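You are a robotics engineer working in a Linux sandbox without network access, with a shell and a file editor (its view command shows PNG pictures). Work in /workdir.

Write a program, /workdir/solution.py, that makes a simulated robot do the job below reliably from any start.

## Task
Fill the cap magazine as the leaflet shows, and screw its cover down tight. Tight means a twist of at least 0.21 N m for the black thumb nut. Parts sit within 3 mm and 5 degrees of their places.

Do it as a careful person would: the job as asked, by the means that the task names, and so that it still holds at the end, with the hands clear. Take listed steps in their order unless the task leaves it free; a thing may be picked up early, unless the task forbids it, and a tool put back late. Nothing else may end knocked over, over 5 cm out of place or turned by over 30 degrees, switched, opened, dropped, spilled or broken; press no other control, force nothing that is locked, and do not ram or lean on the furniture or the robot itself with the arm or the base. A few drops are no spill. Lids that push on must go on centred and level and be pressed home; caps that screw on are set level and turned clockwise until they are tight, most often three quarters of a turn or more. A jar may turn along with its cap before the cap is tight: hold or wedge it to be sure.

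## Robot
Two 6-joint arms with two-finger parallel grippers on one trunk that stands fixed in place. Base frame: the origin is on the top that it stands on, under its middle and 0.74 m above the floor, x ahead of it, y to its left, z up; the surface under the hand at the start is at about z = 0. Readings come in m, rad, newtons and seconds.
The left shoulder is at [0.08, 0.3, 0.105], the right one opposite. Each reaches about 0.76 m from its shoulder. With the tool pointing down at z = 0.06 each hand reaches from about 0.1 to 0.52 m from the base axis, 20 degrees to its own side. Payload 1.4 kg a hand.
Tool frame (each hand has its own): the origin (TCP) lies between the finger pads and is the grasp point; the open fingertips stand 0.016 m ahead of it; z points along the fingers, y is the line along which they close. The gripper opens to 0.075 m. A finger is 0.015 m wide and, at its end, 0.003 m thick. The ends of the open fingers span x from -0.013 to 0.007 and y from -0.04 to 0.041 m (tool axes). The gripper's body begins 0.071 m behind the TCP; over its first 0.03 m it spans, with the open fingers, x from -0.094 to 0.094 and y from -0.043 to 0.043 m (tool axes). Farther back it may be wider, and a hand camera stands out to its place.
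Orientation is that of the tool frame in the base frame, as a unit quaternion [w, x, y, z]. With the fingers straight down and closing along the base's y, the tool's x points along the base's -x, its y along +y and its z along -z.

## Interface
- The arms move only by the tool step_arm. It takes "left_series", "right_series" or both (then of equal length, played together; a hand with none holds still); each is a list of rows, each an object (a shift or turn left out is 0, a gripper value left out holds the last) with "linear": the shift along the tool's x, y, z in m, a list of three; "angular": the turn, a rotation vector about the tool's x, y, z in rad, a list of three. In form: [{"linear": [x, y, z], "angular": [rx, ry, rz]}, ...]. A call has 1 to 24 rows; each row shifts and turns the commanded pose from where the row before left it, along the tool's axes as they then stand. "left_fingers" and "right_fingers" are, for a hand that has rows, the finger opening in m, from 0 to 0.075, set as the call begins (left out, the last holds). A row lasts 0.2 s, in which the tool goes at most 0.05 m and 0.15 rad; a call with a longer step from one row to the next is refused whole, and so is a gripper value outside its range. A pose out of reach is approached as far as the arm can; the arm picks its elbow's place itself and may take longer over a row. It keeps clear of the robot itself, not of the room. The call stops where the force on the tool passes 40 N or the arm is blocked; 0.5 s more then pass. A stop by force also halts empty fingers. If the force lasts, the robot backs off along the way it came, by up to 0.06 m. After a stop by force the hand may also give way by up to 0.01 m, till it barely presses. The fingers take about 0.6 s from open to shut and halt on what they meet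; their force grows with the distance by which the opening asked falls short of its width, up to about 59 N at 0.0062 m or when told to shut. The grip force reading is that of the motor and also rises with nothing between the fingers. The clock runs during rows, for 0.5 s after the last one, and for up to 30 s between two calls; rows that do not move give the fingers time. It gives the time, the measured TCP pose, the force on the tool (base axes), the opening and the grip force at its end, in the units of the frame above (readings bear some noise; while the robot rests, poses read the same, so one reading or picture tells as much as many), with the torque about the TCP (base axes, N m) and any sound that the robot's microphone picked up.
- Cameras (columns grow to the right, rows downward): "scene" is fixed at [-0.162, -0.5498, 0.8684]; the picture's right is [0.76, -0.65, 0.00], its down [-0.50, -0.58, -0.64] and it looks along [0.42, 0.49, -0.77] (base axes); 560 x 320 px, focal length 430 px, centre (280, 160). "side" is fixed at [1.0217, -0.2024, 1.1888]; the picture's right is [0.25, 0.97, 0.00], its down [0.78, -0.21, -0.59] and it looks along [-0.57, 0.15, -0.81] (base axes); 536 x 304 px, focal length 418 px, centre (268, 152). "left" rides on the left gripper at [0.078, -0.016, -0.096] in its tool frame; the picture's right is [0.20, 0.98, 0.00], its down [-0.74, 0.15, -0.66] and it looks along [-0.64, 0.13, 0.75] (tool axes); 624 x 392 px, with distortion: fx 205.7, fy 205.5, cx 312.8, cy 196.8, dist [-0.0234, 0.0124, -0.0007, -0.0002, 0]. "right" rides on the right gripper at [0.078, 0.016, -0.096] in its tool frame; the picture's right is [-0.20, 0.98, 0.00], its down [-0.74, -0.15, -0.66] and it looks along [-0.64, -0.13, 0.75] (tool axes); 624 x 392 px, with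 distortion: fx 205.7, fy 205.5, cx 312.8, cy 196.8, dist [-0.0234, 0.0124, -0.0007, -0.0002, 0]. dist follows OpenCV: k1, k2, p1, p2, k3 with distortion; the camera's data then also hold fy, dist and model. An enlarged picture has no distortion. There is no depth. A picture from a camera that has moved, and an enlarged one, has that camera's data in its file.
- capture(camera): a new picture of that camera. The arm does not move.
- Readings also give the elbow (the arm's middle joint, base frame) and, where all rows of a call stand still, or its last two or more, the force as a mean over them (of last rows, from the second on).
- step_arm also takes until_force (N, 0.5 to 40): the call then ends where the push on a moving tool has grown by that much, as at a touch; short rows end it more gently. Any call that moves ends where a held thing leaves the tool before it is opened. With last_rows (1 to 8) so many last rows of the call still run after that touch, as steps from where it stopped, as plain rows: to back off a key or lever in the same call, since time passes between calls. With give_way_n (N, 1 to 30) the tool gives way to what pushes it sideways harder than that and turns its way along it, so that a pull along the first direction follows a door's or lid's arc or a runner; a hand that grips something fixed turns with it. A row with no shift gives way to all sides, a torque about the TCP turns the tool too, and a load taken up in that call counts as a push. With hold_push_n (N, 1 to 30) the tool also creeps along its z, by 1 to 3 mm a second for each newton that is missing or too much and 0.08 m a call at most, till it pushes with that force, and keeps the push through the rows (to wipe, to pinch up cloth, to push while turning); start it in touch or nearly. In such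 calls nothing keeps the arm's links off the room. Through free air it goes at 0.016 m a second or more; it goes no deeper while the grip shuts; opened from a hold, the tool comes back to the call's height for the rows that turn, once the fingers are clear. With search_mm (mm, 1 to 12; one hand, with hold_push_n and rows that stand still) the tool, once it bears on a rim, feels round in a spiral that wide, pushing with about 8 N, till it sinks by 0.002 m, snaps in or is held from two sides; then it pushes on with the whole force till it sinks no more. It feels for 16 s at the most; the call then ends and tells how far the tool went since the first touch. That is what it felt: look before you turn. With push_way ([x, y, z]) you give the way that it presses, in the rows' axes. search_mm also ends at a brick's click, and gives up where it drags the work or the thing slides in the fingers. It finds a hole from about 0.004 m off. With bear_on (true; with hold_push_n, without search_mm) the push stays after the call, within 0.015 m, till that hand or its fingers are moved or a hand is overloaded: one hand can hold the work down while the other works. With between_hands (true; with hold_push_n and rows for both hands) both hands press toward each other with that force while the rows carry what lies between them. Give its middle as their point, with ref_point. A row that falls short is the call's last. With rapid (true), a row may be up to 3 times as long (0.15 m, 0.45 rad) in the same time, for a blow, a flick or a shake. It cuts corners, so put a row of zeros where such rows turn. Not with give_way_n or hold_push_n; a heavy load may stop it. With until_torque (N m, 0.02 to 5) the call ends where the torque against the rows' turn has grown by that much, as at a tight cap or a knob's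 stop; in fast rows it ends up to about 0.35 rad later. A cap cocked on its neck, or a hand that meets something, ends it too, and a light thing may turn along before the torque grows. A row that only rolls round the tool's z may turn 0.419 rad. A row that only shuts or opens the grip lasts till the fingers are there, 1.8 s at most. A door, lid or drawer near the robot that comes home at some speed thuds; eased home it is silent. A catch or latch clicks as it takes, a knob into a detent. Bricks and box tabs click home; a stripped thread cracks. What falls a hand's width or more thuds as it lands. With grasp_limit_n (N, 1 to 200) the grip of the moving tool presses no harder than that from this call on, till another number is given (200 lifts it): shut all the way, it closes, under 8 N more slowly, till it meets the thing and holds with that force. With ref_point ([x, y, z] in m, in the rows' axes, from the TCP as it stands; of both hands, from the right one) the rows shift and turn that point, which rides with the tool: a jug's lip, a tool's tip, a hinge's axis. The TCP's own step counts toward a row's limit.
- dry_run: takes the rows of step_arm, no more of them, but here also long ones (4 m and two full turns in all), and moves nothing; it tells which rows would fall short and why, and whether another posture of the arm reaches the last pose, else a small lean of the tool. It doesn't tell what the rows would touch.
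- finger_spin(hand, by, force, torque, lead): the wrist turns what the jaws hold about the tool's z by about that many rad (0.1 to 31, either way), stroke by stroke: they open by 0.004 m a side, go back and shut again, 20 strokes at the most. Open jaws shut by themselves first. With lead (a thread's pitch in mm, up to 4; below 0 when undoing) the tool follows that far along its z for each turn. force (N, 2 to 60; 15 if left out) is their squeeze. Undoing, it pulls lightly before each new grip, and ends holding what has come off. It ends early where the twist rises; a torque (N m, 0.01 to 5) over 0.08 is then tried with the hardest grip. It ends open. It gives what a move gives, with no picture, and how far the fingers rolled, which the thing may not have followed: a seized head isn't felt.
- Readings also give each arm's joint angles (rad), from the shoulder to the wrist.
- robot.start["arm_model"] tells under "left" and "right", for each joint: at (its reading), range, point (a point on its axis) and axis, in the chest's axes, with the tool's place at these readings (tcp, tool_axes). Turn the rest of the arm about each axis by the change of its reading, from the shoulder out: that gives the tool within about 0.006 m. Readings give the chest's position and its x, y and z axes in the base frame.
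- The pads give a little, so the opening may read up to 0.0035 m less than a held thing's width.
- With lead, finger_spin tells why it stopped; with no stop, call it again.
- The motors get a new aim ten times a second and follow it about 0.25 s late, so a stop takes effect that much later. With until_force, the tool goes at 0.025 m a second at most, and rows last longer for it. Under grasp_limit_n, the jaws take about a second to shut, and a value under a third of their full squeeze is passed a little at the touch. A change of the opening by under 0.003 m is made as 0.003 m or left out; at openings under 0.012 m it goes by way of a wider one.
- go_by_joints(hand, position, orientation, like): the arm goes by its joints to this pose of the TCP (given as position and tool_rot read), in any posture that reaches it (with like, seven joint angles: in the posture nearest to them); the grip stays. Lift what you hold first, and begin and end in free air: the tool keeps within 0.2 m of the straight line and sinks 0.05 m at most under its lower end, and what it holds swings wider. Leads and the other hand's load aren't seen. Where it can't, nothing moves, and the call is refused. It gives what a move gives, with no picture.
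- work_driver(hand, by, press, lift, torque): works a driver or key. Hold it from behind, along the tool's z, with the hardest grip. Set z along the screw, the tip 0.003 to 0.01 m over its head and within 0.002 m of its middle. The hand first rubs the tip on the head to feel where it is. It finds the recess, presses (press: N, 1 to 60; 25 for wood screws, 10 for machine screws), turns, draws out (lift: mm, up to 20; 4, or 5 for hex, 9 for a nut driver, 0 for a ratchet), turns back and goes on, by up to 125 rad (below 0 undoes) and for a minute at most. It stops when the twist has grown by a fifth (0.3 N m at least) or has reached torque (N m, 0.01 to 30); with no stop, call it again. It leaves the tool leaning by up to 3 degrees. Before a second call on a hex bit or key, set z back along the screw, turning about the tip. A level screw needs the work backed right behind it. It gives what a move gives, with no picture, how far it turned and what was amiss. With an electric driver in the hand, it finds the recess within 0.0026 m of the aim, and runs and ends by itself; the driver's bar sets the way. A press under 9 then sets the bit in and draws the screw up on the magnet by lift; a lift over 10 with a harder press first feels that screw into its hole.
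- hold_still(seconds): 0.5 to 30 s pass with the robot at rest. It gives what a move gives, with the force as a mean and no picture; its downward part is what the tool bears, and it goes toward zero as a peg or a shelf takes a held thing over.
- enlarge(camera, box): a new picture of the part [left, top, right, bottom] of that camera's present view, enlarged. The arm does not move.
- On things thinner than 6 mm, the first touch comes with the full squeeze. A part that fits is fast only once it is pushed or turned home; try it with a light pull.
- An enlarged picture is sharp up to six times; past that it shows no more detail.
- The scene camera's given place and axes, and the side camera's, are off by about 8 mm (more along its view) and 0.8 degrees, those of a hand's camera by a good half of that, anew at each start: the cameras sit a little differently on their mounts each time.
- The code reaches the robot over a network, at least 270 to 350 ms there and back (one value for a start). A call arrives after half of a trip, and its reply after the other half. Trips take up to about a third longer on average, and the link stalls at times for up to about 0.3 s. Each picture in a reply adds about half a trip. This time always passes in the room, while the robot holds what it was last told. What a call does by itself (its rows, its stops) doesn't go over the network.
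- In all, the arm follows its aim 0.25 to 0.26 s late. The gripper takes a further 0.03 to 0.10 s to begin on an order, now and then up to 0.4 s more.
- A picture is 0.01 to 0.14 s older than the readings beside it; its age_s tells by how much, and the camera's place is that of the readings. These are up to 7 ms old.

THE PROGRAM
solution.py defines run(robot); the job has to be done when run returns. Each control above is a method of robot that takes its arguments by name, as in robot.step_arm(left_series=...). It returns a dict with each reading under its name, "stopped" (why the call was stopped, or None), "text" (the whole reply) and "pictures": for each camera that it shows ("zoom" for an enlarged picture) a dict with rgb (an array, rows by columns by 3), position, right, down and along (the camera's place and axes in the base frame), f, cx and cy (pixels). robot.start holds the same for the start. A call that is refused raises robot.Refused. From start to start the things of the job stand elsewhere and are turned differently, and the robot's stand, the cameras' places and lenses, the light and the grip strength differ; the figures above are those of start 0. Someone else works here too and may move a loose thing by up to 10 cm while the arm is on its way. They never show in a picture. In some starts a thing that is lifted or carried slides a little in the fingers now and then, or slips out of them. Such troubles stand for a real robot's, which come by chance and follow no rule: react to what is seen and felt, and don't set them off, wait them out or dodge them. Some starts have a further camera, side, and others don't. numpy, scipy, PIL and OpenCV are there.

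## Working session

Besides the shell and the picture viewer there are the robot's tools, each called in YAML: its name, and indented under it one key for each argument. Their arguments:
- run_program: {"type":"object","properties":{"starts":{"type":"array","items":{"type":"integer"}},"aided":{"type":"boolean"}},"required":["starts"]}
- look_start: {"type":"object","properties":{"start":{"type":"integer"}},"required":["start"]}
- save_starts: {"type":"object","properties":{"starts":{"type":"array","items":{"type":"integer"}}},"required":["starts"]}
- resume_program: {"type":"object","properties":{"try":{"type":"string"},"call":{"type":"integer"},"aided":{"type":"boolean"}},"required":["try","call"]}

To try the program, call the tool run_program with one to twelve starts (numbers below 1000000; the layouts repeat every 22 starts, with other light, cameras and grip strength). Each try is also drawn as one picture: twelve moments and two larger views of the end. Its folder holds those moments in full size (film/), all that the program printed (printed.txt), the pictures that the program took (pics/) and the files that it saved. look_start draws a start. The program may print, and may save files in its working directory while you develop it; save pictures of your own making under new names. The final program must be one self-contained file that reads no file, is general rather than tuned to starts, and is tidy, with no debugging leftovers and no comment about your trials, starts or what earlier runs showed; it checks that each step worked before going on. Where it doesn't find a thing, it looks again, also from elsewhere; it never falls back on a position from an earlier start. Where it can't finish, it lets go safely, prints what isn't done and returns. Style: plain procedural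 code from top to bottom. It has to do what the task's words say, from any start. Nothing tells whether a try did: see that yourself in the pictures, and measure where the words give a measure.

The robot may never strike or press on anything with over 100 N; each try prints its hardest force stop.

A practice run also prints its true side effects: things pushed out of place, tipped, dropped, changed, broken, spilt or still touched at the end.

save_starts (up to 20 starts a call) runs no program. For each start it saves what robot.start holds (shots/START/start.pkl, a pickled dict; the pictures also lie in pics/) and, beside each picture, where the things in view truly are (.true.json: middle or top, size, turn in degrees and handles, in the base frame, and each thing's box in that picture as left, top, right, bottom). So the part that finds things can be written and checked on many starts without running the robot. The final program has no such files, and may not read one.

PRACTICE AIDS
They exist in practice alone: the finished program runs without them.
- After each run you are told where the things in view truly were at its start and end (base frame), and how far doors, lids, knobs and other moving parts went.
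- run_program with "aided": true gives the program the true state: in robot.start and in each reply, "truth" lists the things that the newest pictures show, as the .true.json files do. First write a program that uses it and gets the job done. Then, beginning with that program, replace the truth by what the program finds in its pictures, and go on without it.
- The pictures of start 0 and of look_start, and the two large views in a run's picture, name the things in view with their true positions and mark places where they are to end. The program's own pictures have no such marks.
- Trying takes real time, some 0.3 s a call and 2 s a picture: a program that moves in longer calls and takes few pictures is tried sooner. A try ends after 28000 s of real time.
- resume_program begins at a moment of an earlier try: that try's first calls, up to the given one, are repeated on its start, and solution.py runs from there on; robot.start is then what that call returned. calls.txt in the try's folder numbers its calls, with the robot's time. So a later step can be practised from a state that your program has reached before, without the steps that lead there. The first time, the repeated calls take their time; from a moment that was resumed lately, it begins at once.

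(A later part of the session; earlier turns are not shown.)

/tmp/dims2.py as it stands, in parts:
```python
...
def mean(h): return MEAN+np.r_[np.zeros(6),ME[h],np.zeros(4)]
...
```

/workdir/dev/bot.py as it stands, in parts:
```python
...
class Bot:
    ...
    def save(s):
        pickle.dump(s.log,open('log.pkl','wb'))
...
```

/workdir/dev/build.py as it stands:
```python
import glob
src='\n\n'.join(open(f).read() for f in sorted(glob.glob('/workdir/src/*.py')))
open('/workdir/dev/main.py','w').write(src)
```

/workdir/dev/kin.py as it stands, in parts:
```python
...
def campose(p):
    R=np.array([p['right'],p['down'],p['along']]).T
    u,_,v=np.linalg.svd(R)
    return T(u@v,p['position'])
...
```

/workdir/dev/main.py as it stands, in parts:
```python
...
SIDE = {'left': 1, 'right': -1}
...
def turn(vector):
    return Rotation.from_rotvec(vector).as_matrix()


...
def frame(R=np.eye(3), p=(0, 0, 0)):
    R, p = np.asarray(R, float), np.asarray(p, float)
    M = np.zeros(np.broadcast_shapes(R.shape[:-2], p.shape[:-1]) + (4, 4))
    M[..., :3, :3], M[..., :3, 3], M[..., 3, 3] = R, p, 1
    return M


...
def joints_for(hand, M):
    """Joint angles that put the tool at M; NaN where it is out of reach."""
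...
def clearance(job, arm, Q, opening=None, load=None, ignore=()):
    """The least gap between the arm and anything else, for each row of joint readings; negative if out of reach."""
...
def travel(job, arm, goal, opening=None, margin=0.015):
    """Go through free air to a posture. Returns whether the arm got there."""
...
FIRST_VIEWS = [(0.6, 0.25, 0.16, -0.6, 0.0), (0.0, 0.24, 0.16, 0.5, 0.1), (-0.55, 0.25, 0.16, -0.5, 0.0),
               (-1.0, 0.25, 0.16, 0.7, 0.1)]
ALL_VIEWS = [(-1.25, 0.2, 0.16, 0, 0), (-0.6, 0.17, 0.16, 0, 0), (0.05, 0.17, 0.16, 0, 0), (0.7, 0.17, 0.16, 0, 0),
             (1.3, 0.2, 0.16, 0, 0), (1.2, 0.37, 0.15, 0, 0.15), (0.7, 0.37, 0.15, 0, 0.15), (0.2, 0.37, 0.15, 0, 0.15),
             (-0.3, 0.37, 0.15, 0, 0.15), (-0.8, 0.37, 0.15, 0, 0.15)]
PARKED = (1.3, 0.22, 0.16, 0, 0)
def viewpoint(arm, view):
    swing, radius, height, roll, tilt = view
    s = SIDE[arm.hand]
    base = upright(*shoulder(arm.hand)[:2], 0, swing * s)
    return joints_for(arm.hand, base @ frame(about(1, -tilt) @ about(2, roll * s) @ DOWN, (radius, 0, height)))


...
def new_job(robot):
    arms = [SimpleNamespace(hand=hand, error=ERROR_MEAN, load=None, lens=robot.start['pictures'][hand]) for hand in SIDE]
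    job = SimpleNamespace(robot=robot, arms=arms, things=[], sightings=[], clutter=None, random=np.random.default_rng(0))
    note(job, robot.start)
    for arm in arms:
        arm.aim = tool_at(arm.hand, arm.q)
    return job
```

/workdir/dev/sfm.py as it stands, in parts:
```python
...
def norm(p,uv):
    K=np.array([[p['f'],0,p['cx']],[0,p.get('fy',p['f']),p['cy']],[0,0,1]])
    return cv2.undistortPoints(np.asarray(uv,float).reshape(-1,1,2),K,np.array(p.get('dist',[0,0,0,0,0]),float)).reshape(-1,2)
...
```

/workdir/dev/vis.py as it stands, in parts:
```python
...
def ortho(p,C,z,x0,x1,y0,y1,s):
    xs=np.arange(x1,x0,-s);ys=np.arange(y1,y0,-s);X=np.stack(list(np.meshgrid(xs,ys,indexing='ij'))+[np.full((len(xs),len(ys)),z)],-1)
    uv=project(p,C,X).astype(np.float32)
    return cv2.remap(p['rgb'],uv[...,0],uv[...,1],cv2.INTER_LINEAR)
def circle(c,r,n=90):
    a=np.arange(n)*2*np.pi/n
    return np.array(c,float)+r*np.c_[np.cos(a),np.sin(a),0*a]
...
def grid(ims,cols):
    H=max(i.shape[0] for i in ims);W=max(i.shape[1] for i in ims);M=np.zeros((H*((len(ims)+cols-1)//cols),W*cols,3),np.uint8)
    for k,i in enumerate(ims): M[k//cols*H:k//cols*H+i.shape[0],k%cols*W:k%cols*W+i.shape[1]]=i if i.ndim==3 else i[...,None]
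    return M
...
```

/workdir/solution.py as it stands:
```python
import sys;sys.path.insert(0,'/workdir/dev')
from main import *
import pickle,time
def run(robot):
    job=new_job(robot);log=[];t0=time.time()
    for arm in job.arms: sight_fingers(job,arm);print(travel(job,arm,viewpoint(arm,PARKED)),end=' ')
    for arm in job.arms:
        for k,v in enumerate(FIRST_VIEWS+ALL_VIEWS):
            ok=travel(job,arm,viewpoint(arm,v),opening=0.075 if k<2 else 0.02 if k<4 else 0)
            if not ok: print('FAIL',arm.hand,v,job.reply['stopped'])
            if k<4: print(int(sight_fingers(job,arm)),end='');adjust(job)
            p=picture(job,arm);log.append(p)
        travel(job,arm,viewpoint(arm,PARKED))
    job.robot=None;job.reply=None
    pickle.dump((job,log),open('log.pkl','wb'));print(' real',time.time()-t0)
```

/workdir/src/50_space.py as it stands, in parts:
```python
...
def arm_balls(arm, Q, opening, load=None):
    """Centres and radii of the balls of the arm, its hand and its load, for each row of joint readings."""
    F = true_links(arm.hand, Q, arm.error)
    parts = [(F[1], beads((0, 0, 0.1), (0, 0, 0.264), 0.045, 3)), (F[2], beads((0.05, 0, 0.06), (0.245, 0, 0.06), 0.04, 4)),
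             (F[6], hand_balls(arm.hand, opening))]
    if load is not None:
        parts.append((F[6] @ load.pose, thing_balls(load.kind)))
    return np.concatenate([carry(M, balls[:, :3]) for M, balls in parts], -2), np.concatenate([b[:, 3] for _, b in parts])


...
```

run_program:
  starts: [3,8,10,13,5]

```text
start 3: the program ran to its end; ended at 34 s after 38 calls; force stops 0; side effects: none; picture: runs/009_start3/film.png
truly, at the start (base frame, m): blue drum middle [0.238, -0.026, 0.015], turned -143.0 degrees; domed weld cap middle [0.559, 0.03, 0.011], turned -52.0 degrees; domed weld cap middle [0.494, -0.028, 0.011], turned -66.0 degrees; domed weld cap middle [0.495, -0.145, 0.011], turned 8.0 degrees; domed weld cap middle [0.434, 0.076, 0.011], turned -165.0 degrees; domed weld cap middle [0.11, -0.149, 0.011], turned -157.0 degrees; green drum middle [0.13, -0.44, 0.015], turned 29.0 degrees; flat weld cap middle [0.095, -0.679, 0.011], turned 47.0 degrees; flat weld cap middle [0.326, -0.603, 0.011], turned 111.0 degrees; flat weld cap middle [0.144, -0.631, 0.011], turned -28.0 degrees; flat weld cap middle [0.429, -0.676, 0.011], turned -86.0 degrees; flat weld cap middle [0.257, -0.601, 0.011], turned -117.0 degrees; clear magazine cover middle [0.428, -0.321, 0.013], turned -91.0 degrees; black thumb nut middle [0.283, -0.487, 0.008], turned -14.0 degrees; black thumb nut middle [0.261, -0.725, 0.008], turned -27.0 degrees; leaflet middle [0.641, -0.249, 0.133], turned -96.0 degrees
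truly, at the end (base frame, m): blue drum middle [0.238, -0.026, 0.015], turned -143.0 degrees; domed weld cap middle [0.559, 0.03, 0.011], turned -52.0 degrees; domed weld cap middle [0.494, -0.028, 0.011], turned -66.0 degrees; domed weld cap middle [0.495, -0.145, 0.011], turned 8.0 degrees; domed weld cap middle [0.434, 0.076, 0.011], turned -165.0 degrees; domed weld cap middle [0.11, -0.149, 0.011], turned -157.0 degrees; green drum middle [0.13, -0.44, 0.015], turned 29.0 degrees; flat weld cap middle [0.095, -0.679, 0.011], turned 47.0 degrees; flat weld cap middle [0.326, -0.603, 0.011], turned 111.0 degrees; flat weld cap middle [0.144, -0.631, 0.011], turned -28.0 degrees; flat weld cap middle [0.429, -0.676, 0.011], turned -86.0 degrees; flat weld cap middle [0.257, -0.601, 0.011], turned -117.0 degrees; clear magazine cover middle [0.428, -0.321, 0.013], turned -91.0 degrees; black thumb nut middle [0.283, -0.487, 0.008], turned -14.0 degrees; black thumb nut middle [0.261, -0.725, 0.008], turned -27.0 degrees; leaflet middle [0.641, -0.249, 0.133], turned -96.0 degrees
False False FAIL left (0.6, 0.25, 0.16, -0.6, 0.0) None
1FAIL left (0.0, 0.24, 0.16, 0.5, 0.1) None
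1FAIL left (-0.55, 0.25, 0.16, -0.5, 0.0) None
1FAIL left (-1.0, 0.25, 0.16, 0.7, 0.1) None
1FAIL left (-1.25, 0.2, 0.16, 0, 0) None
FAIL left (-0.6, 0.17, 0.16, 0, 0) None
FAIL left (0.05, 0.17, 0.16, 0, 0) None
FAIL left (0.7, 0.17, 0.16, 0, 0) None
FAIL left (1.3, 0.2, 0.16, 0, 0) None
FAIL left (1.2, 0.37, 0.15, 0, 0.15) None
FAIL left (0.7, 0.37, 0.15, 0, 0.15) None
FAIL left (0.2, 0.37, 0.15, 0, 0.15) None
FAIL left (-0.3, 0.37, 0.15, 0, 0.15) None
FAIL left (-0.8, 0.37, 0.15, 0, 0.15) None
FAIL right (0.6, 0.25, 0.16, -0.6, 0.0) None
0FAIL right (0.0, 0.24, 0.16, 0.5, 0.1) None
0FAIL right (-0.55, 0.25, 0.16, -0.5, 0.0) None
0FAIL right (-1.0, 0.25, 0.16, 0.7, 0.1) None
0FAIL right (-1.25, 0.2, 0.16, 0, 0) None
FAIL right (-0.6, 0.17, 0.16, 0, 0) None
FAIL right (0.05, 0.17, 0.16, 0, 0) None
FAIL right (0.7, 0.17, 0.16, 0, 0) None
FAIL right (1.3, 0.2, 0.16, 0, 0) None
FAIL right (1.2, 0.37, 0.15, 0, 0.15) None
FAIL right (0.7, 0.37, 0.15, 0, 0.15) None
FAIL right (0.2, 0.37, 0.15, 0, 0.15) None
FAIL right (-0.3, 0.37, 0.15, 0, 0.15) None
FAIL right (-0.8, 0.37, 0.15, 0, 0.15) None
 real 62.944931745529175

start 8: the program ran to its end; ended at 33 s after 38 calls; force stops 0; side effects: none; picture: runs/009_start8/film.png
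truly, at the start (base frame, m): blue drum middle [0.587, 0.386, 0.015], turned 114.0 degrees; domed weld cap middle [0.237, 0.277, 0.011], turned -99.0 degrees; domed weld cap middle [0.491, 0.257, 0.011], turned 12.0 degrees; domed weld cap middle [0.132, 0.197, 0.011], turned 42.0 degrees; domed weld cap middle [0.335, 0.456, 0.011], turned -148.0 degrees; domed weld cap middle [0.442, 0.233, 0.011], turned -117.0 degrees; green drum middle [0.177, -0.09, 0.015], turned -124.0 degrees; flat weld cap middle [0.293, -0.257, 0.011], turned 170.0 degrees; flat weld cap middle [0.536, -0.2, 0.011], turned 150.0 degrees; flat weld cap middle [0.061, -0.095, 0.011], turned -90.0 degrees; flat weld cap middle [0.318, -0.121, 0.011], turned 107.0 degrees; flat weld cap middle [0.287, -0.217, 0.011], turned 41.0 degrees; clear magazine cover middle [0.473, 0.075, 0.013], turned -91.0 degrees; black thumb nut middle [0.2, 0.03, 0.008], turned 47.0 degrees; black thumb nut middle [0.506, -0.103, 0.008], turned -22.0 degrees; leaflet middle [0.647, 0.075, 0.133], turned -92.0 degrees
truly, at the end (base frame, m): blue drum middle [0.587, 0.386, 0.015], turned 114.0 degrees; domed weld cap middle [0.237, 0.277, 0.011], turned -99.0 degrees; domed weld cap middle [0.491, 0.257, 0.011], turned 12.0 degrees; domed weld cap middle [0.132, 0.197, 0.011], turned 42.0 degrees; domed weld cap middle [0.335, 0.456, 0.011], turned -148.0 degrees; domed weld cap middle [0.442, 0.233, 0.011], turned -117.0 degrees; green drum middle [0.177, -0.09, 0.015], turned -124.0 degrees; flat weld cap middle [0.293, -0.257, 0.011], turned 170.0 degrees; flat weld cap middle [0.536, -0.2, 0.011], turned 150.0 degrees; flat weld cap middle [0.061, -0.095, 0.011], turned -90.0 degrees; flat weld cap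 middle [0.318, -0.121, 0.011], turned 107.0 degrees; flat weld cap middle [0.287, -0.217, 0.011], turned 41.0 degrees; clear magazine cover middle [0.473, 0.075, 0.013], turned -91.0 degrees; black thumb nut middle [0.2, 0.03, 0.008], turned 47.0 degrees; black thumb nut middle [0.506, -0.103, 0.008], turned -22.0 degrees; leaflet middle [0.647, 0.075, 0.133], turned -92.0 degrees
False False FAIL left (0.6, 0.25, 0.16, -0.6, 0.0) None
1FAIL left (0.0, 0.24, 0.16, 0.5, 0.1) None
1FAIL left (-0.55, 0.25, 0.16, -0.5, 0.0) None
1FAIL left (-1.0, 0.25, 0.16, 0.7, 0.1) None
1FAIL left (-1.25, 0.2, 0.16, 0, 0) None
FAIL left (-0.6, 0.17, 0.16, 0, 0) None
FAIL left (0.05, 0.17, 0.16, 0, 0) None
FAIL left (0.7, 0.17, 0.16, 0, 0) None
FAIL left (1.3, 0.2, 0.16, 0, 0) None
FAIL left (1.2, 0.37, 0.15, 0, 0.15) None
FAIL left (0.7, 0.37, 0.15, 0, 0.15) None
FAIL left (0.2, 0.37, 0.15, 0, 0.15) None
FAIL left (-0.3, 0.37, 0.15, 0, 0.15) None
FAIL left (-0.8, 0.37, 0.15, 0, 0.15) None
FAIL right (0.6, 0.25, 0.16, -0.6, 0.0) None
1FAIL right (0.0, 0.24, 0.16, 0.5, 0.1) None
1FAIL right (-0.55, 0.25, 0.16, -0.5, 0.0) None
1FAIL right (-1.0, 0.25, 0.16, 0.7, 0.1) None
1FAIL right (-1.25, 0.2, 0.16, 0, 0) None
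FAIL right (-0.6, 0.17, 0.16, 0, 0) None
FAIL right (0.05, 0.17, 0.16, 0, 0) None
FAIL right (0.7, 0.17, 0.16, 0, 0) None
FAIL right (1.3, 0.2, 0.16, 0, 0) None
FAIL right (1.2, 0.37, 0.15, 0, 0.15) None
FAIL right (0.7, 0.37, 0.15, 0, 0.15) None
FAIL right (0.2, 0.37, 0.15, 0, 0.15) None
FAIL right (-0.3, 0.37, 0.15, 0, 0.15) None
FAIL right (-0.8, 0.37, 0.15, 0, 0.15) None
 real 62.69415044784546

start 10: the program ran to its end; ended at 35 s after 38 calls; force stops 0; side effects: none; picture: runs/009_start10/film.png
truly, at the start (base frame, m): blue drum middle [0.012, 0.128, 0.015], turned -131.0 degrees; domed weld cap middle [0.53, 0.331, 0.011], turned 89.0 degrees; domed weld cap middle [0.454, 0.286, 0.011], turned -45.0 degrees; domed weld cap middle [0.54, 0.287, 0.011], turned 10.0 degrees; domed weld cap middle [0.426, 0.227, 0.011], turned -121.0 degrees; domed weld cap middle [0.144, 0.102, 0.011], turned 128.0 degrees; green drum middle [0.195, -0.217, 0.015], turned 168.0 degrees; flat weld cap middle [-0.001, -0.181, 0.011], turned -108.0 degrees; flat weld cap middle [0.101, -0.002, 0.011], turned 91.0 degrees; flat weld cap middle [0.276, -0.341, 0.011], turned 32.0 degrees; flat weld cap middle [0.21, -0.31, 0.011], turned -16.0 degrees; flat weld cap middle [0.45, -0.288, 0.011], turned -22.0 degrees; clear magazine cover middle [0.376, 0.058, 0.013], turned -91.0 degrees; black thumb nut middle [0.484, -0.243, 0.008], turned 168.0 degrees; black thumb nut middle [0.153, -0.097, 0.008], turned 86.0 degrees; leaflet middle [0.573, 0.026, 0.133], turned -93.0 degrees
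truly, at the end (base frame, m): blue drum middle [0.012, 0.128, 0.015], turned -131.0 degrees; domed weld cap middle [0.53, 0.331, 0.011], turned 89.0 degrees; domed weld cap middle [0.454, 0.286, 0.011], turned -45.0 degrees; domed weld cap middle [0.54, 0.287, 0.011], turned 10.0 degrees; domed weld cap middle [0.426, 0.227, 0.011], turned -121.0 degrees; domed weld cap middle [0.144, 0.102, 0.011], turned 128.0 degrees; green drum middle [0.195, -0.217, 0.015], turned 168.0 degrees; flat weld cap middle [-0.001, -0.181, 0.011], turned -108.0 degrees; flat weld cap middle [0.101, -0.002, 0.011], turned 91.0 degrees; flat weld cap middle [0.276, -0.341, 0.011], turned 32.0 degrees; flat weld cap middle [0.21, -0.31, 0.011], turned -16.0 degrees; flat weld cap middle [0.45, -0.288, 0.011], turned -22.0 degrees; clear magazine cover middle [0.376, 0.058, 0.013], turned -91.0 degrees; black thumb nut middle [0.484, -0.243, 0.008], turned 168.0 degrees; black thumb nut middle [0.153, -0.097, 0.008], turned 86.0 degrees; leaflet middle [0.573, 0.026, 0.133], turned -93.0 degrees
False False FAIL left (0.6, 0.25, 0.16, -0.6, 0.0) None
1FAIL left (0.0, 0.24, 0.16, 0.5, 0.1) None
1FAIL left (-0.55, 0.25, 0.16, -0.5, 0.0) None
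1FAIL left (-1.0, 0.25, 0.16, 0.7, 0.1) None
1FAIL left (-1.25, 0.2, 0.16, 0, 0) None
FAIL left (-0.6, 0.17, 0.16, 0, 0) None
FAIL left (0.05, 0.17, 0.16, 0, 0) None
FAIL left (0.7, 0.17, 0.16, 0, 0) None
FAIL left (1.3, 0.2, 0.16, 0, 0) None
FAIL left (1.2, 0.37, 0.15, 0, 0.15) None
FAIL left (0.7, 0.37, 0.15, 0, 0.15) None
FAIL left (0.2, 0.37, 0.15, 0, 0.15) None
FAIL left (-0.3, 0.37, 0.15, 0, 0.15) None
FAIL left (-0.8, 0.37, 0.15, 0, 0.15) None
FAIL right (0.6, 0.25, 0.16, -0.6, 0.0) None
1FAIL right (0.0, 0.24, 0.16, 0.5, 0.1) None
1FAIL right (-0.55, 0.25, 0.16, -0.5, 0.0) None
1FAIL right (-1.0, 0.25, 0.16, 0.7, 0.1) None
1FAIL right (-1.25, 0.2, 0.16, 0, 0) None
FAIL right (-0.6, 0.17, 0.16, 0, 0) None
FAIL right (0.05, 0.17, 0.16, 0, 0) None
FAIL right (0.7, 0.17, 0.16, 0, 0) None
FAIL right (1.3, 0.2, 0.16, 0, 0) None
FAIL right (1.2, 0.37, 0.15, 0, 0.15) None
FAIL right (0.7, 0.37, 0.15, 0, 0.15) None
FAIL right (0.2, 0.37, 0.15, 0, 0.15) None
FAIL right (-0.3, 0.37, 0.15, 0, 0.15) None
FAIL right (-0.8, 0.37, 0.15, 0, 0.15) None
 real 59.78948712348938

start 13: the program ran to its end; ended at 36 s after 38 calls; force stops 0; side effects: none; picture: runs/009_start13/film.png
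truly, at the start (base frame, m): blue drum middle [0.185, -0.108, 0.015], turned 93.0 degrees; domed weld cap middle [0.377, 0.074, 0.011], turned -148.0 degrees; domed weld cap middle [0.474, -0.149, 0.011], turned -139.0 degrees; domed weld cap middle [0.174, -0.232, 0.011], turned -65.0 degrees; domed weld cap middle [0.534, -0.005, 0.011], turned -1.0 degrees; domed weld cap middle [0.244, 0.026, 0.011], turned 126.0 degrees; green drum middle [0.299, -0.526, 0.015], turned -80.0 degrees; flat weld cap middle [0.098, -0.481, 0.011], turned -58.0 degrees; flat weld cap middle [0.133, -0.57, 0.011], turned 168.0 degrees; flat weld cap middle [0.158, -0.277, 0.011], turned -25.0 degrees; flat weld cap middle [0.522, -0.479, 0.011], turned 7.0 degrees; clear magazine cover middle [0.46, -0.311, 0.013], turned -92.0 degrees; black thumb nut middle [0.331, -0.63, 0.008], turned -77.0 degrees; black thumb nut middle [0.431, -0.669, 0.008], turned -164.0 degrees; leaflet middle [0.662, -0.283, 0.133], turned -88.0 degrees
truly, at the end (base frame, m): blue drum middle [0.185, -0.108, 0.015], turned 93.0 degrees; domed weld cap middle [0.377, 0.074, 0.011], turned -148.0 degrees; domed weld cap middle [0.474, -0.149, 0.011], turned -139.0 degrees; domed weld cap middle [0.174, -0.232, 0.011], turned -65.0 degrees; domed weld cap middle [0.534, -0.005, 0.011], turned -1.0 degrees; domed weld cap middle [0.244, 0.026, 0.011], turned 126.0 degrees; green drum middle [0.299, -0.526, 0.015], turned -80.0 degrees; flat weld cap middle [0.098, -0.481, 0.011], turned -58.0 degrees; flat weld cap middle [0.133, -0.57, 0.011], turned 168.0 degrees; flat weld cap middle [0.158, -0.277, 0.011], turned -25.0 degrees; flat weld cap middle [0.522, -0.479, 0.011], turned 7.0 degrees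; clear magazine cover middle [0.46, -0.311, 0.013], turned -92.0 degrees; black thumb nut middle [0.331, -0.63, 0.008], turned -77.0 degrees; black thumb nut middle [0.431, -0.669, 0.008], turned -164.0 degrees; leaflet middle [0.662, -0.283, 0.133], turned -88.0 degrees
False False FAIL left (0.6, 0.25, 0.16, -0.6, 0.0) None
1FAIL left (0.0, 0.24, 0.16, 0.5, 0.1) None
1FAIL left (-0.55, 0.25, 0.16, -0.5, 0.0) None
1FAIL left (-1.0, 0.25, 0.16, 0.7, 0.1) None
1FAIL left (-1.25, 0.2, 0.16, 0, 0) None
FAIL left (-0.6, 0.17, 0.16, 0, 0) None
FAIL left (0.05, 0.17, 0.16, 0, 0) None
FAIL left (0.7, 0.17, 0.16, 0, 0) None
FAIL left (1.3, 0.2, 0.16, 0, 0) None
FAIL left (1.2, 0.37, 0.15, 0, 0.15) None
FAIL left (0.7, 0.37, 0.15, 0, 0.15) None
FAIL left (0.2, 0.37, 0.15, 0, 0.15) None
FAIL left (-0.3, 0.37, 0.15, 0, 0.15) None
FAIL left (-0.8, 0.37, 0.15, 0, 0.15) None
FAIL right (0.6, 0.25, 0.16, -0.6, 0.0) None
0FAIL right (0.0, 0.24, 0.16, 0.5, 0.1) None
0FAIL right (-0.55, 0.25, 0.16, -0.5, 0.0) None
0FAIL right (-1.0, 0.25, 0.16, 0.7, 0.1) None
0FAIL right (-1.25, 0.2, 0.16, 0, 0) None
FAIL right (-0.6, 0.17, 0.16, 0, 0) None
FAIL right (0.05, 0.17, 0.16, 0, 0) None
FAIL right (0.7, 0.17, 0.16, 0, 0) None
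FAIL right (1.3, 0.2, 0.16, 0, 0) None
FAIL right (1.2, 0.37, 0.15, 0, 0.15) None
FAIL right (0.7, 0.37, 0.15, 0, 0.15) None
FAIL right (0.2, 0.37, 0.15, 0, 0.15) None
FAIL right (-0.3, 0.37, 0.15, 0, 0.15) None
FAIL right (-0.8, 0.37, 0.15, 0, 0.15) None
 real 61.35543656349182

start 5: the program ran to its end; ended at 37 s after 38 calls; force stops 0; side effects: none; picture: runs/009_start5/film.png
truly, at the start (base frame, m): blue drum middle [0.155, 0.172, 0.015], turned 111.0 degrees; domed weld cap middle [0.32, 0.255, 0.011], turned 124.0 degrees; domed weld cap middle [0.488, 0.44, 0.011], turned -106.0 degrees; domed weld cap middle [0.226, 0.31, 0.011], turned 158.0 degrees; domed weld cap middle [0.385, 0.47, 0.011], turned 137.0 degrees; domed weld cap middle [0.295, 0.446, 0.011], turned 85.0 degrees; green drum middle [0.123, -0.083, 0.015], turned -69.0 degrees; flat weld cap middle [0.145, 0.011, 0.011], turned 178.0 degrees; flat weld cap middle [0.192, -0.28, 0.011], turned -115.0 degrees; flat weld cap middle [0.515, -0.094, 0.011], turned -114.0 degrees; flat weld cap middle [0.297, -0.145, 0.011], turned -153.0 degrees; flat weld cap middle [0.496, -0.213, 0.011], turned 85.0 degrees; clear magazine cover middle [0.429, 0.09, 0.013], turned -88.0 degrees; black thumb nut middle [0.252, -0.24, 0.008], turned -53.0 degrees; black thumb nut middle [0.278, -0.084, 0.008], turned 97.0 degrees; leaflet middle [0.641, 0.127, 0.133], turned -91.0 degrees
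truly, at the end (base frame, m): blue drum middle [0.155, 0.172, 0.015], turned 111.0 degrees; domed weld cap middle [0.32, 0.255, 0.011], turned 124.0 degrees; domed weld cap middle [0.488, 0.44, 0.011], turned -106.0 degrees; domed weld cap middle [0.226, 0.31, 0.011], turned 158.0 degrees; domed weld cap middle [0.385, 0.47, 0.011], turned 137.0 degrees; domed weld cap middle [0.295, 0.446, 0.011], turned 85.0 degrees; green drum middle [0.123, -0.083, 0.015], turned -69.0 degrees; flat weld cap middle [0.145, 0.011, 0.011], turned 178.0 degrees; flat weld cap middle [0.192, -0.28, 0.011], turned -115.0 degrees; flat weld cap middle [0.515, -0.094, 0.011], turned -114.0 degrees; flat weld cap middle [0.297, -0.145, 0.011], turned -153.0 degrees; flat weld cap middle [0.496, -0.213, 0.011], turned 85.0 degrees; clear magazine cover middle [0.429, 0.09, 0.013], turned -88.0 degrees; black thumb nut middle [0.252, -0.24, 0.008], turned -53.0 degrees; black thumb nut middle [0.278, -0.084, 0.008], turned 97.0 degrees; leaflet middle [0.641, 0.127, 0.133], turned -91.0 degrees
False False FAIL left (0.6, 0.25, 0.16, -0.6, 0.0) None
1FAIL left (0.0, 0.24, 0.16, 0.5, 0.1) None
1FAIL left (-0.55, 0.25, 0.16, -0.5, 0.0) None
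1FAIL left (-1.0, 0.25, 0.16, 0.7, 0.1) None
1FAIL left (-1.25, 0.2, 0.16, 0, 0) None
FAIL left (-0.6, 0.17, 0.16, 0, 0) None
FAIL left (0.05, 0.17, 0.16, 0, 0) None
FAIL left (0.7, 0.17, 0.16, 0, 0) None
FAIL left (1.3, 0.2, 0.16, 0, 0) None
FAIL left (1.2, 0.37, 0.15, 0, 0.15) None
FAIL left (0.7, 0.37, 0.15, 0, 0.15) None
FAIL left (0.2, 0.37, 0.15, 0, 0.15) None
FAIL left (-0.3, 0.37, 0.15, 0, 0.15) None
FAIL left (-0.8, 0.37, 0.15, 0, 0.15) None
FAIL right (0.6, 0.25, 0.16, -0.6, 0.0) None
1FAIL right (0.0, 0.24, 0.16, 0.5, 0.1) None
1FAIL right (-0.55, 0.25, 0.16, -0.5, 0.0) None
1FAIL right (-1.0, 0.25, 0.16, 0.7, 0.1) None
1FAIL right (-1.25, 0.2, 0.16, 0, 0) None
FAIL right (-0.6, 0.17, 0.16, 0, 0) None
FAIL right (0.05, 0.17, 0.16, 0, 0) None
FAIL right (0.7, 0.17, 0.16, 0, 0) None
FAIL right (1.3, 0.2, 0.16, 0, 0) None
FAIL right (1.2, 0.37, 0.15, 0, 0.15) None
FAIL right (0.7, 0.37, 0.15, 0, 0.15) None
FAIL right (0.2, 0.37, 0.15, 0, 0.15) None
FAIL right (-0.3, 0.37, 0.15, 0, 0.15) None
FAIL right (-0.8, 0.37, 0.15, 0, 0.15) None
 real 62.118112564086914
```

```bash
cd /workdir && cat > dev/fake.py <<'E'
import sys;sys.path.insert(0,'/workdir/dev')
from main import *
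import pickle
np.set_printoptions(precision=3,suppress=True,linewidth=170)
class Fake:
    def __init__(s,n=0):
        s.start=pickle.load(open(f'/workdir/shots/{n}/start.pkl','rb'));s.r=dict(s.start);s.rows=0
        j=new_job(s);s.M={a.hand:a.aim for a in j.arms}
    def step_arm(s,**k):
        for h in SIDE:
            for row in k.get(h+'_series',[]):
                assert norm(row['linear'])<=.05 and norm(row['angular'])<=.15,row
                s.M[h]=s.M[h]@frame(turn(row['angular']),row['linear']);s.rows+=1
            q=joints_for(h,s.M[h]);g=SIDE[h];s.r[h+'_joint angles']=[-g*q[0],q[1],0,q[2],q[3],g*q[4]+np.pi/2,g*q[5]];s.r[h+'_position']=s.M[h][:3,3]
            s.r[h+'_opening']=k.get(h+'_fingers',s.r[h+'_opening'])
        s.r['stopped']=None;return dict(s.r)
E
cat > /tmp/b.py <<'E'
import sys;sys.path.insert(0,'/workdir/dev')
from fake import *
import time
r=Fake(0);job=new_job(r)
for arm in job.arms:
    print(arm.q,clearance(job,arm,arm.q))
    for v in [PARKED]+FIRST_VIEWS+ALL_VIEWS+[PARKED]:
        q=viewpoint(arm,v);t=time.time();n=r.rows;print(v,q,clearance(job,arm,q),travel(job,arm,q),r.rows-n,round(time.time()-t,2))
    break
E
python3 /tmp/b.py 2>&1 | head -8
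```

```text
[-0.007  0.449  1.304  1.41  -0.004  0.009] [0.012]
(1.3, 0.22, 0.16, 0, 0) [ 1.3   -0.024  1.71   1.455 -0.     0.   ] [0.02] False 0 0.56
(0.6, 0.25, 0.16, -0.6, 0.0) [ 0.513  0.065  1.619  1.457 -0.    -0.513] [0.02] False 0 0.4
(0.0, 0.24, 0.16, 0.5, 0.1) [ 0.08  -0.055  1.73   1.368 -0.008  0.42 ] [0.02] False 0 0.37
(-0.55, 0.25, 0.16, -0.5, 0.0) [-0.623  0.073  1.611  1.458 -0.    -0.427] [0.02] False 0 0.41
(-1.0, 0.25, 0.16, 0.7, 0.1) [-0.894 -0.034  1.711  1.365 -0.011  0.595] [0.02] False 0 0.45
(-1.25, 0.2, 0.16, 0, 0) [-1.25  -0.099  1.781  1.46  -0.     0.   ] [0.02] False 0 0.54
(-0.6, 0.17, 0.16, 0, 0) [-0.6   -0.212  1.875  1.479 -0.     0.   ] [0.018] False 0 0.42
```

```bash
cd /workdir && sed -i 's/beads((0, 0, 0.1), (0, 0, 0.264), 0.045, 3)/beads((0, 0, 0.19), (0, 0, 0.264), 0.045, 2)/' src/50_space.py && python3 dev/build.py && sed -i 's/    break//; s/print(v,q,clearance(job,arm,q),/print(clearance(job,arm,q),/; s/round(time.time()-t,2))/round(time.time()-t,2),end=" | ")/' /tmp/b.py && python3 /tmp/b.py 2>&1 | head -8
```

```text
[-0.007  0.449  1.304  1.41  -0.004  0.009] [0.101]
[0.11] True 14 0.03 | [0.11] True 13 0.02 | [0.11] True 6 0.02 | [0.109] True 15 0.02 | [0.11] True 8 0.02 | [0.092] True 10 0.02 | [0.102] True 7 0.02 | [0.102] True 7 0.02 | [0.102] True 7 0.02 | [0.109] True 7 0.02 | [0.101] True 6 0.02 | [0.101] True 7 0.02 | [0.101] True 7 0.02 | [0.101] True 7 0.02 | [0.101] True 7 0.02 | [0.11] True 23 0.03 | [ 0.006  0.462  1.26   1.457  0.003 -0.019] [0.101]
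[0.11] True 14 0.02 | [0.11] True 13 0.02 | [0.11] True 6 0.02 | [0.109] True 15 0.02 | [0.11] True 8 0.02 | [0.092] True 10 0.02 | [0.102] True 7 0.02 | [0.102] True 7 0.02 | [0.102] True 7 0.02 | [0.109] True 7 0.02 | [0.101] True 6 0.02 | [0.101] True 7 0.02 | [0.101] True 7 0.02 | [0.101] True 7 0.02 | [0.101] True 7 0.02 | [0.11] True 23 0.03 | 
```

```bash
cd /workdir && rm -rf runs/009_* && sed -i "s/if not ok: print('FAIL',arm.hand,v,job.reply\['stopped'\])/if not ok: print('F',k,end=' ')/" solution.py
```

```text
(no output)
```

run_program:
  starts: [3,8,10,13]

```text
start 3: the program ran to its end; ended at 105 s after 70 calls; force stops 0; side effects: none; picture: runs/010_start3/film.png
truly, at the start (base frame, m): blue drum middle [0.238, -0.026, 0.015], turned -143.0 degrees; domed weld cap middle [0.559, 0.03, 0.011], turned -52.0 degrees; domed weld cap middle [0.494, -0.028, 0.011], turned -66.0 degrees; domed weld cap middle [0.495, -0.145, 0.011], turned 8.0 degrees; domed weld cap middle [0.434, 0.076, 0.011], turned -165.0 degrees; domed weld cap middle [0.11, -0.149, 0.011], turned -157.0 degrees; green drum middle [0.13, -0.44, 0.015], turned 29.0 degrees; flat weld cap middle [0.095, -0.679, 0.011], turned 47.0 degrees; flat weld cap middle [0.326, -0.603, 0.011], turned 111.0 degrees; flat weld cap middle [0.144, -0.631, 0.011], turned -28.0 degrees; flat weld cap middle [0.429, -0.676, 0.011], turned -86.0 degrees; flat weld cap middle [0.257, -0.601, 0.011], turned -117.0 degrees; clear magazine cover middle [0.428, -0.321, 0.013], turned -91.0 degrees; black thumb nut middle [0.283, -0.487, 0.008], turned -14.0 degrees; black thumb nut middle [0.261, -0.725, 0.008], turned -27.0 degrees; leaflet middle [0.641, -0.249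, 0.133], turned -96.0 degrees
truly, at the end (base frame, m): blue drum middle [0.238, -0.026, 0.015], turned -143.0 degrees; domed weld cap middle [0.559, 0.03, 0.011], turned -52.0 degrees; domed weld cap middle [0.494, -0.028, 0.011], turned -66.0 degrees; domed weld cap middle [0.495, -0.145, 0.011], turned 8.0 degrees; domed weld cap middle [0.434, 0.076, 0.011], turned -165.0 degrees; domed weld cap middle [0.11, -0.149, 0.011], turned -157.0 degrees; green drum middle [0.13, -0.44, 0.015], turned 29.0 degrees; flat weld cap middle [0.095, -0.679, 0.011], turned 47.0 degrees; flat weld cap middle [0.326, -0.603, 0.011], turned 111.0 degrees; flat weld cap middle [0.144, -0.631, 0.011], turned -28.0 degrees; flat weld cap middle [0.429, -0.676, 0.011], turned -86.0 degrees; flat weld cap middle [0.257, -0.601, 0.011], turned -117.0 degrees; clear magazine cover middle [0.428, -0.321, 0.013], turned -91.0 degrees; black thumb nut middle [0.283, -0.487, 0.008], turned -14.0 degrees; black thumb nut middle [0.261, -0.725, 0.008], turned -27.0 degrees
True True 11110111 real 83.6882803440094

start 8: the program ran to its end; ended at 96 s after 70 calls; force stops 0; side effects: none; picture: runs/010_start8/film.png
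truly, at the start (base frame, m): blue drum middle [0.587, 0.386, 0.015], turned 114.0 degrees; domed weld cap middle [0.237, 0.277, 0.011], turned -99.0 degrees; domed weld cap middle [0.491, 0.257, 0.011], turned 12.0 degrees; domed weld cap middle [0.132, 0.197, 0.011], turned 42.0 degrees; domed weld cap middle [0.335, 0.456, 0.011], turned -148.0 degrees; domed weld cap middle [0.442, 0.233, 0.011], turned -117.0 degrees; green drum middle [0.177, -0.09, 0.015], turned -124.0 degrees; flat weld cap middle [0.293, -0.257, 0.011], turned 170.0 degrees; flat weld cap middle [0.536, -0.2, 0.011], turned 150.0 degrees; flat weld cap middle [0.061, -0.095, 0.011], turned -90.0 degrees; flat weld cap middle [0.318, -0.121, 0.011], turned 107.0 degrees; flat weld cap middle [0.287, -0.217, 0.011], turned 41.0 degrees; clear magazine cover middle [0.473, 0.075, 0.013], turned -91.0 degrees; black thumb nut middle [0.2, 0.03, 0.008], turned 47.0 degrees; black thumb nut middle [0.506, -0.103, 0.008], turned -22.0 degrees; leaflet middle [0.647, 0.075, 0.133], turned -92.0 degrees
truly, at the end (base frame, m): blue drum middle [0.587, 0.386, 0.015], turned 114.0 degrees; domed weld cap middle [0.237, 0.277, 0.011], turned -99.0 degrees; domed weld cap middle [0.491, 0.257, 0.011], turned 12.0 degrees; domed weld cap middle [0.132, 0.197, 0.011], turned 42.0 degrees; domed weld cap middle [0.335, 0.456, 0.011], turned -148.0 degrees; domed weld cap middle [0.442, 0.233, 0.011], turned -117.0 degrees; green drum middle [0.177, -0.09, 0.015], turned -124.0 degrees; flat weld cap middle [0.293, -0.257, 0.011], turned 170.0 degrees; flat weld cap middle [0.536, -0.2, 0.011], turned 150.0 degrees; flat weld cap middle [0.061, -0.095, 0.011], turned -90.0 degrees; flat weld cap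 middle [0.318, -0.121, 0.011], turned 107.0 degrees; flat weld cap middle [0.287, -0.217, 0.011], turned 41.0 degrees; clear magazine cover middle [0.473, 0.075, 0.013], turned -91.0 degrees; black thumb nut middle [0.2, 0.03, 0.008], turned 47.0 degrees; black thumb nut middle [0.506, -0.103, 0.008], turned -22.0 degrees
truly, parts that move: gate bolt slides from 0 (shut) to 50 (open) mm: 0 at the start, 0 to 0 on the way, 0 at the end
True False 1111F 0 1111F 11 F 12 F 13  real 84.00096893310547

start 10: the program ran to its end; ended at 100 s after 70 calls; force stops 0; side effects: none; picture: runs/010_start10/film.png
truly, at the start (base frame, m): blue drum middle [0.012, 0.128, 0.015], turned -131.0 degrees; domed weld cap middle [0.53, 0.331, 0.011], turned 89.0 degrees; domed weld cap middle [0.454, 0.286, 0.011], turned -45.0 degrees; domed weld cap middle [0.54, 0.287, 0.011], turned 10.0 degrees; domed weld cap middle [0.426, 0.227, 0.011], turned -121.0 degrees; domed weld cap middle [0.144, 0.102, 0.011], turned 128.0 degrees; green drum middle [0.195, -0.217, 0.015], turned 168.0 degrees; flat weld cap middle [-0.001, -0.181, 0.011], turned -108.0 degrees; flat weld cap middle [0.101, -0.002, 0.011], turned 91.0 degrees; flat weld cap middle [0.276, -0.341, 0.011], turned 32.0 degrees; flat weld cap middle [0.21, -0.31, 0.011], turned -16.0 degrees; flat weld cap middle [0.45, -0.288, 0.011], turned -22.0 degrees; clear magazine cover middle [0.376, 0.058, 0.013], turned -91.0 degrees; black thumb nut middle [0.484, -0.243, 0.008], turned 168.0 degrees; black thumb nut middle [0.153, -0.097, 0.008], turned 86.0 degrees; leaflet middle [0.573, 0.026, 0.133], turned -93.0 degrees
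truly, at the end (base frame, m): blue drum middle [0.012, 0.128, 0.015], turned -131.0 degrees; domed weld cap middle [0.53, 0.331, 0.011], turned 89.0 degrees; domed weld cap middle [0.454, 0.286, 0.011], turned -45.0 degrees; domed weld cap middle [0.54, 0.287, 0.011], turned 10.0 degrees; domed weld cap middle [0.426, 0.227, 0.011], turned -121.0 degrees; domed weld cap middle [0.144, 0.102, 0.011], turned 128.0 degrees; green drum middle [0.195, -0.217, 0.015], turned 168.0 degrees; flat weld cap middle [-0.001, -0.181, 0.011], turned -108.0 degrees; flat weld cap middle [0.101, -0.002, 0.011], turned 91.0 degrees; flat weld cap middle [0.276, -0.341, 0.011], turned 32.0 degrees; flat weld cap middle [0.21, -0.31, 0.011], turned -16.0 degrees; flat weld cap middle [0.45, -0.288, 0.011], turned -22.0 degrees; clear magazine cover middle [0.376, 0.058, 0.013], turned -91.0 degrees; black thumb nut middle [0.484, -0.243, 0.008], turned 168.0 degrees; black thumb nut middle [0.153, -0.097, 0.008], turned 86.0 degrees
True False 11111111F 10 F 11 F 12 F 13  real 105.46767520904541

start 13: the program ran to its end; ended at 108 s after 70 calls; force stops 0; side effects: none; picture: runs/010_start13/film.png
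truly, at the start (base frame, m): blue drum middle [0.185, -0.108, 0.015], turned 93.0 degrees; domed weld cap middle [0.377, 0.074, 0.011], turned -148.0 degrees; domed weld cap middle [0.474, -0.149, 0.011], turned -139.0 degrees; domed weld cap middle [0.174, -0.232, 0.011], turned -65.0 degrees; domed weld cap middle [0.534, -0.005, 0.011], turned -1.0 degrees; domed weld cap middle [0.244, 0.026, 0.011], turned 126.0 degrees; green drum middle [0.299, -0.526, 0.015], turned -80.0 degrees; flat weld cap middle [0.098, -0.481, 0.011], turned -58.0 degrees; flat weld cap middle [0.133, -0.57, 0.011], turned 168.0 degrees; flat weld cap middle [0.158, -0.277, 0.011], turned -25.0 degrees; flat weld cap middle [0.522, -0.479, 0.011], turned 7.0 degrees; clear magazine cover middle [0.46, -0.311, 0.013], turned -92.0 degrees; black thumb nut middle [0.331, -0.63, 0.008], turned -77.0 degrees; black thumb nut middle [0.431, -0.669, 0.008], turned -164.0 degrees; leaflet middle [0.662, -0.283, 0.133], turned -88.0 degrees
truly, at the end (base frame, m): blue drum middle [0.185, -0.108, 0.015], turned 93.0 degrees; domed weld cap middle [0.377, 0.074, 0.011], turned -148.0 degrees; domed weld cap middle [0.474, -0.149, 0.011], turned -139.0 degrees; domed weld cap middle [0.174, -0.232, 0.011], turned -65.0 degrees; domed weld cap middle [0.534, -0.005, 0.011], turned -1.0 degrees; domed weld cap middle [0.244, 0.026, 0.011], turned 126.0 degrees; green drum middle [0.299, -0.526, 0.015], turned -80.0 degrees; flat weld cap middle [0.098, -0.481, 0.011], turned -58.0 degrees; flat weld cap middle [0.166, -0.493, 0.011], turned 122.0 degrees; flat weld cap middle [0.133, -0.57, 0.011], turned 168.0 degrees; flat weld cap middle [0.158, -0.277, 0.011], turned -25.0 degrees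; flat weld cap middle [0.522, -0.479, 0.011], turned 7.0 degrees; clear magazine cover middle [0.46, -0.311, 0.013], turned -92.0 degrees; black thumb nut middle [0.331, -0.63, 0.008], turned -77.0 degrees; black thumb nut middle [0.431, -0.669, 0.008], turned -164.0 degrees
True True 11110011 real 85.51289582252502
```

```bash
cd /workdir && head -c 1500 runs/010_start10/calls.txt; python3 - <<'E'
import sys;sys.path.insert(0,'/workdir/dev')
from main import *
import pickle,vis
np.set_printoptions(precision=2,suppress=True)
ims=[]
for s in(8,10):
    job,log=pickle.load(open(f'runs/010_start{s}/log.pkl','rb'))
    print([p['q'][:3] for p in log[14:]])
    st=pickle.load(open(f'shots/{s}/start.pkl','rb'));print(st['right_position'],st['right_joint angles'],st['arm_model']['right'] if s==8 else '')
    ims+=[st['pictures']['scene']['rgb'],log[22]['rgb']]
vis.save(vis.grid(ims,2))
E
```

```text
1 0.2 s enlarge
2 4.0 s step_arm
3 4.3 s enlarge
4 7.1 s step_arm
5 10.6 s step_arm
6 11.0 s enlarge
7 11.5 s capture
8 13.7 s step_arm
9 14.1 s enlarge
10 14.6 s capture
11 18.6 s step_arm
12 19.0 s enlarge
13 19.6 s capture
14 22.2 s step_arm
15 22.6 s enlarge
16 23.2 s capture
17 26.1 s step_arm
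18 26.5 s capture
19 28.8 s step_arm
20 29.1 s capture
21 31.6 s step_arm
22 31.9 s capture
23 34.3 s step_arm
24 34.7 s capture
25 37.1 s step_arm
26 37.4 s capture
27 39.6 s step_arm
28 40.0 s capture
29 42.4 s step_arm
30 42.7 s capture
31 45.2 s step_arm
32 45.5 s capture
33 47.9 s step_arm
34 48.2 s capture
35 50.8 s step_arm
36 51.1 s capture
37 56.7 s step_arm
38 58.8 s step_arm
39 59.1 s enlarge
40 59.7 s capture
41 61.9 s step_arm
42 62.3 s enlarge
43 62.9 s capture
44 66.9 s step_arm
45 67.2 s enlarge
46 67.8 s capture
47 70.5 s step_arm
48 70.8 s enlarge
49 71.4 s capture
50 74.4 s step_arm
51 74.7 s capture
52 77.1 s step_arm
53 77.4 s capture
54 79.9 s step_arm
55 80.2 s capture
56 82.6 s step_arm
57 82.9 s capture
58 85.3 s step_arm
59 85.8 s capture
60 88.0 s step_arm
61 88.3 s capture
62 90.3 s step_arm
63 90.6 s capture
64 92.4 s step_arm
65 92.8 s capture
66 94.7 s step_arm
67 95.0 s capture
68 96.9 s step_arm
69 97.2 s capture
70 99.7 s step_arm
[array([-0.39,  0.22,  1.49]), array([-0.08, -0.05,  1.73]), array([0.62, 0.08, 1.62]), array([ 0.89, -0.02,  1.71]), array([ 1.24, -0.09,  1.78]), array([ 0.61, -0.2 ,  1.87]), array([-0.04, -0.2 ,  1.87]), array([-0.69, -0.22,  1.88]), array([-1.3 , -0.11,  1.78]), array([-1.21,  0.42,  1.19]), array([-0.73,  0.45,  1.16]), array([-0.73,  0.44,  1.18]), array([-0.73,  0.43,  1.19]), array([-0.73,  0.44,  1.19])]
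[0.3963, -0.2961, 0.1218] [0.007, 0.461, 0.0, 1.276, 1.442, 1.56, 0.002] {'at': [0.00628, 0.46059, 0.0, 1.27601, 1.44147, 1.56015, 0.00175], 'range': [[-2.58309, 3.01942], [-1.53589, 2.05949], [0.0, 0.0], [0.03491, 3.05433], [-1.53589, 1.53589], [0.03491, 3.10669], [-2.05949, 2.05949]], 'point': [[0.06, -0.3, -0.0409], [0.08, -0.2999, 0.0], [0.08, -0.2999, 0.0], [0.1973, -0.2991, 0.2365], [0.4489, -0.2976, 0.2553], [0.4856, -0.2974, 0.1799], [0.4449, -0.2972, 0.146]], 'axis': [[0.0, 0.0, 1.0], [-0.0062, 1.0, 0.0], [0.0, 0.0, 0.0], [-0.0062, 1.0, 0.0], [-0.0062, 1.0, 0.0], [-0.9993, -0.0062, 0.0365], [-0.0366, 0.0104, -0.9993]], 'slides': [False, False, False, False, False, False, False], 'tcp': [0.3961, -0.2961, 0.0167], 'tool_axes': [[-0.9993, -0.0045, 0.0366], [-0.0041, 0.9999, 0.0105], [-0.0366, 0.0104, -0.9993]]}
[array([-0.54,  0.08,  1.61]), array([-0.08, -0.06,  1.73]), array([0.63, 0.07, 1.62]), array([ 0.9 , -0.03,  1.71]), array([ 1.26, -0.09,  1.78]), array([ 0.62, -0.21,  1.87]), array([-0.04, -0.21,  1.87]), array([-0.7 , -0.21,  1.87]), array([-1.3 , -0.11,  1.78]), array([-1.2 ,  0.42,  1.19]), array([-0.94,  0.41,  1.2 ]), array([-0.93,  0.41,  1.21]), array([-0.93,  0.41,  1.22]), array([-0.93,  0.4 ,  1.22])]
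[0.3991, -0.2967, 0.1181] [0.007, 0.464, 0.0, 1.283, 1.422, 1.566, 0.009] 
```

View /tmp/m.png

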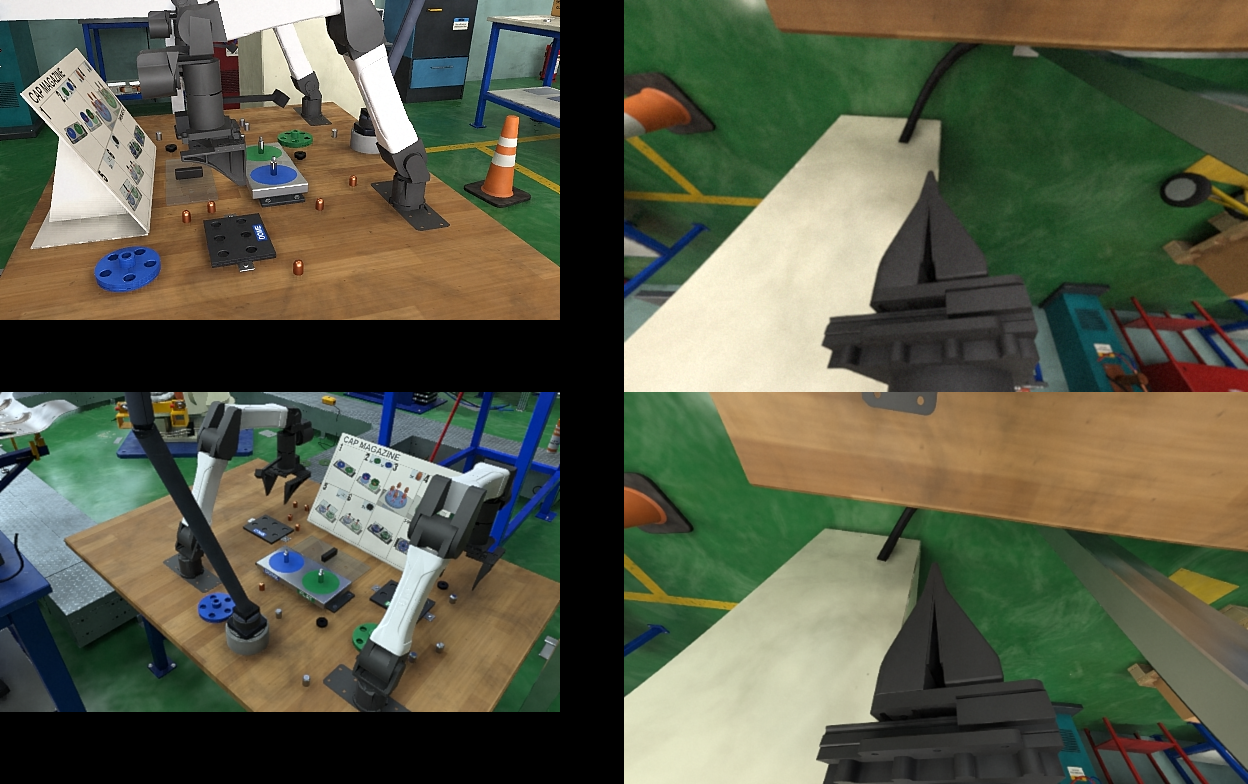

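```bash
cd /workdir && ls runs/010_start8/film | head -20; python3 - <<'E'
import sys;sys.path.insert(0,'/workdir/dev')
from main import *
import pickle,vis,kin
ims=[]
for s in range(22):
    st=pickle.load(open(f'shots/{s}/start.pkl','rb'));o=None
    for c in('scene','side','left','right'):
        if c not in st['pictures']: continue
        p=st['pictures'][c];a=vis.ortho(p,kin.campose(p),0,-.15,.85,-1.0,1.0,.008).astype(float)
        w=(a[...,0]>a[...,1]*1.1)&(a[...,1]>a[...,2]*1.15)
        o=a if o is None else np.where((w&~W)[...,None],a,o);W=w if c=='scene' else W|w
    o=o.astype(np.uint8)
    for y in(-.3,.3): cv2.circle(o,(int((1-y)/.008),int(.79/.008)),3,(255,0,255),-1)
    ys=1-np.flatnonzero(W[50:95].mean(0)>.3)*.008;cv2.putText(o,f'{s} {ys.max():.2f} {ys.min():.2f}',(2,12),0,.45,(0,255,255));ims.append(o)
vis.save(vis.grid(ims,5))
E
```

```text
00_0s.png
01_7s.png
02_18s.png
03_25s.png
04_36s.png
05_41s.png
06_54s.png
07_63s.png
08_76s.png
09_81s.png
10_92s.png
11_96s.png
```

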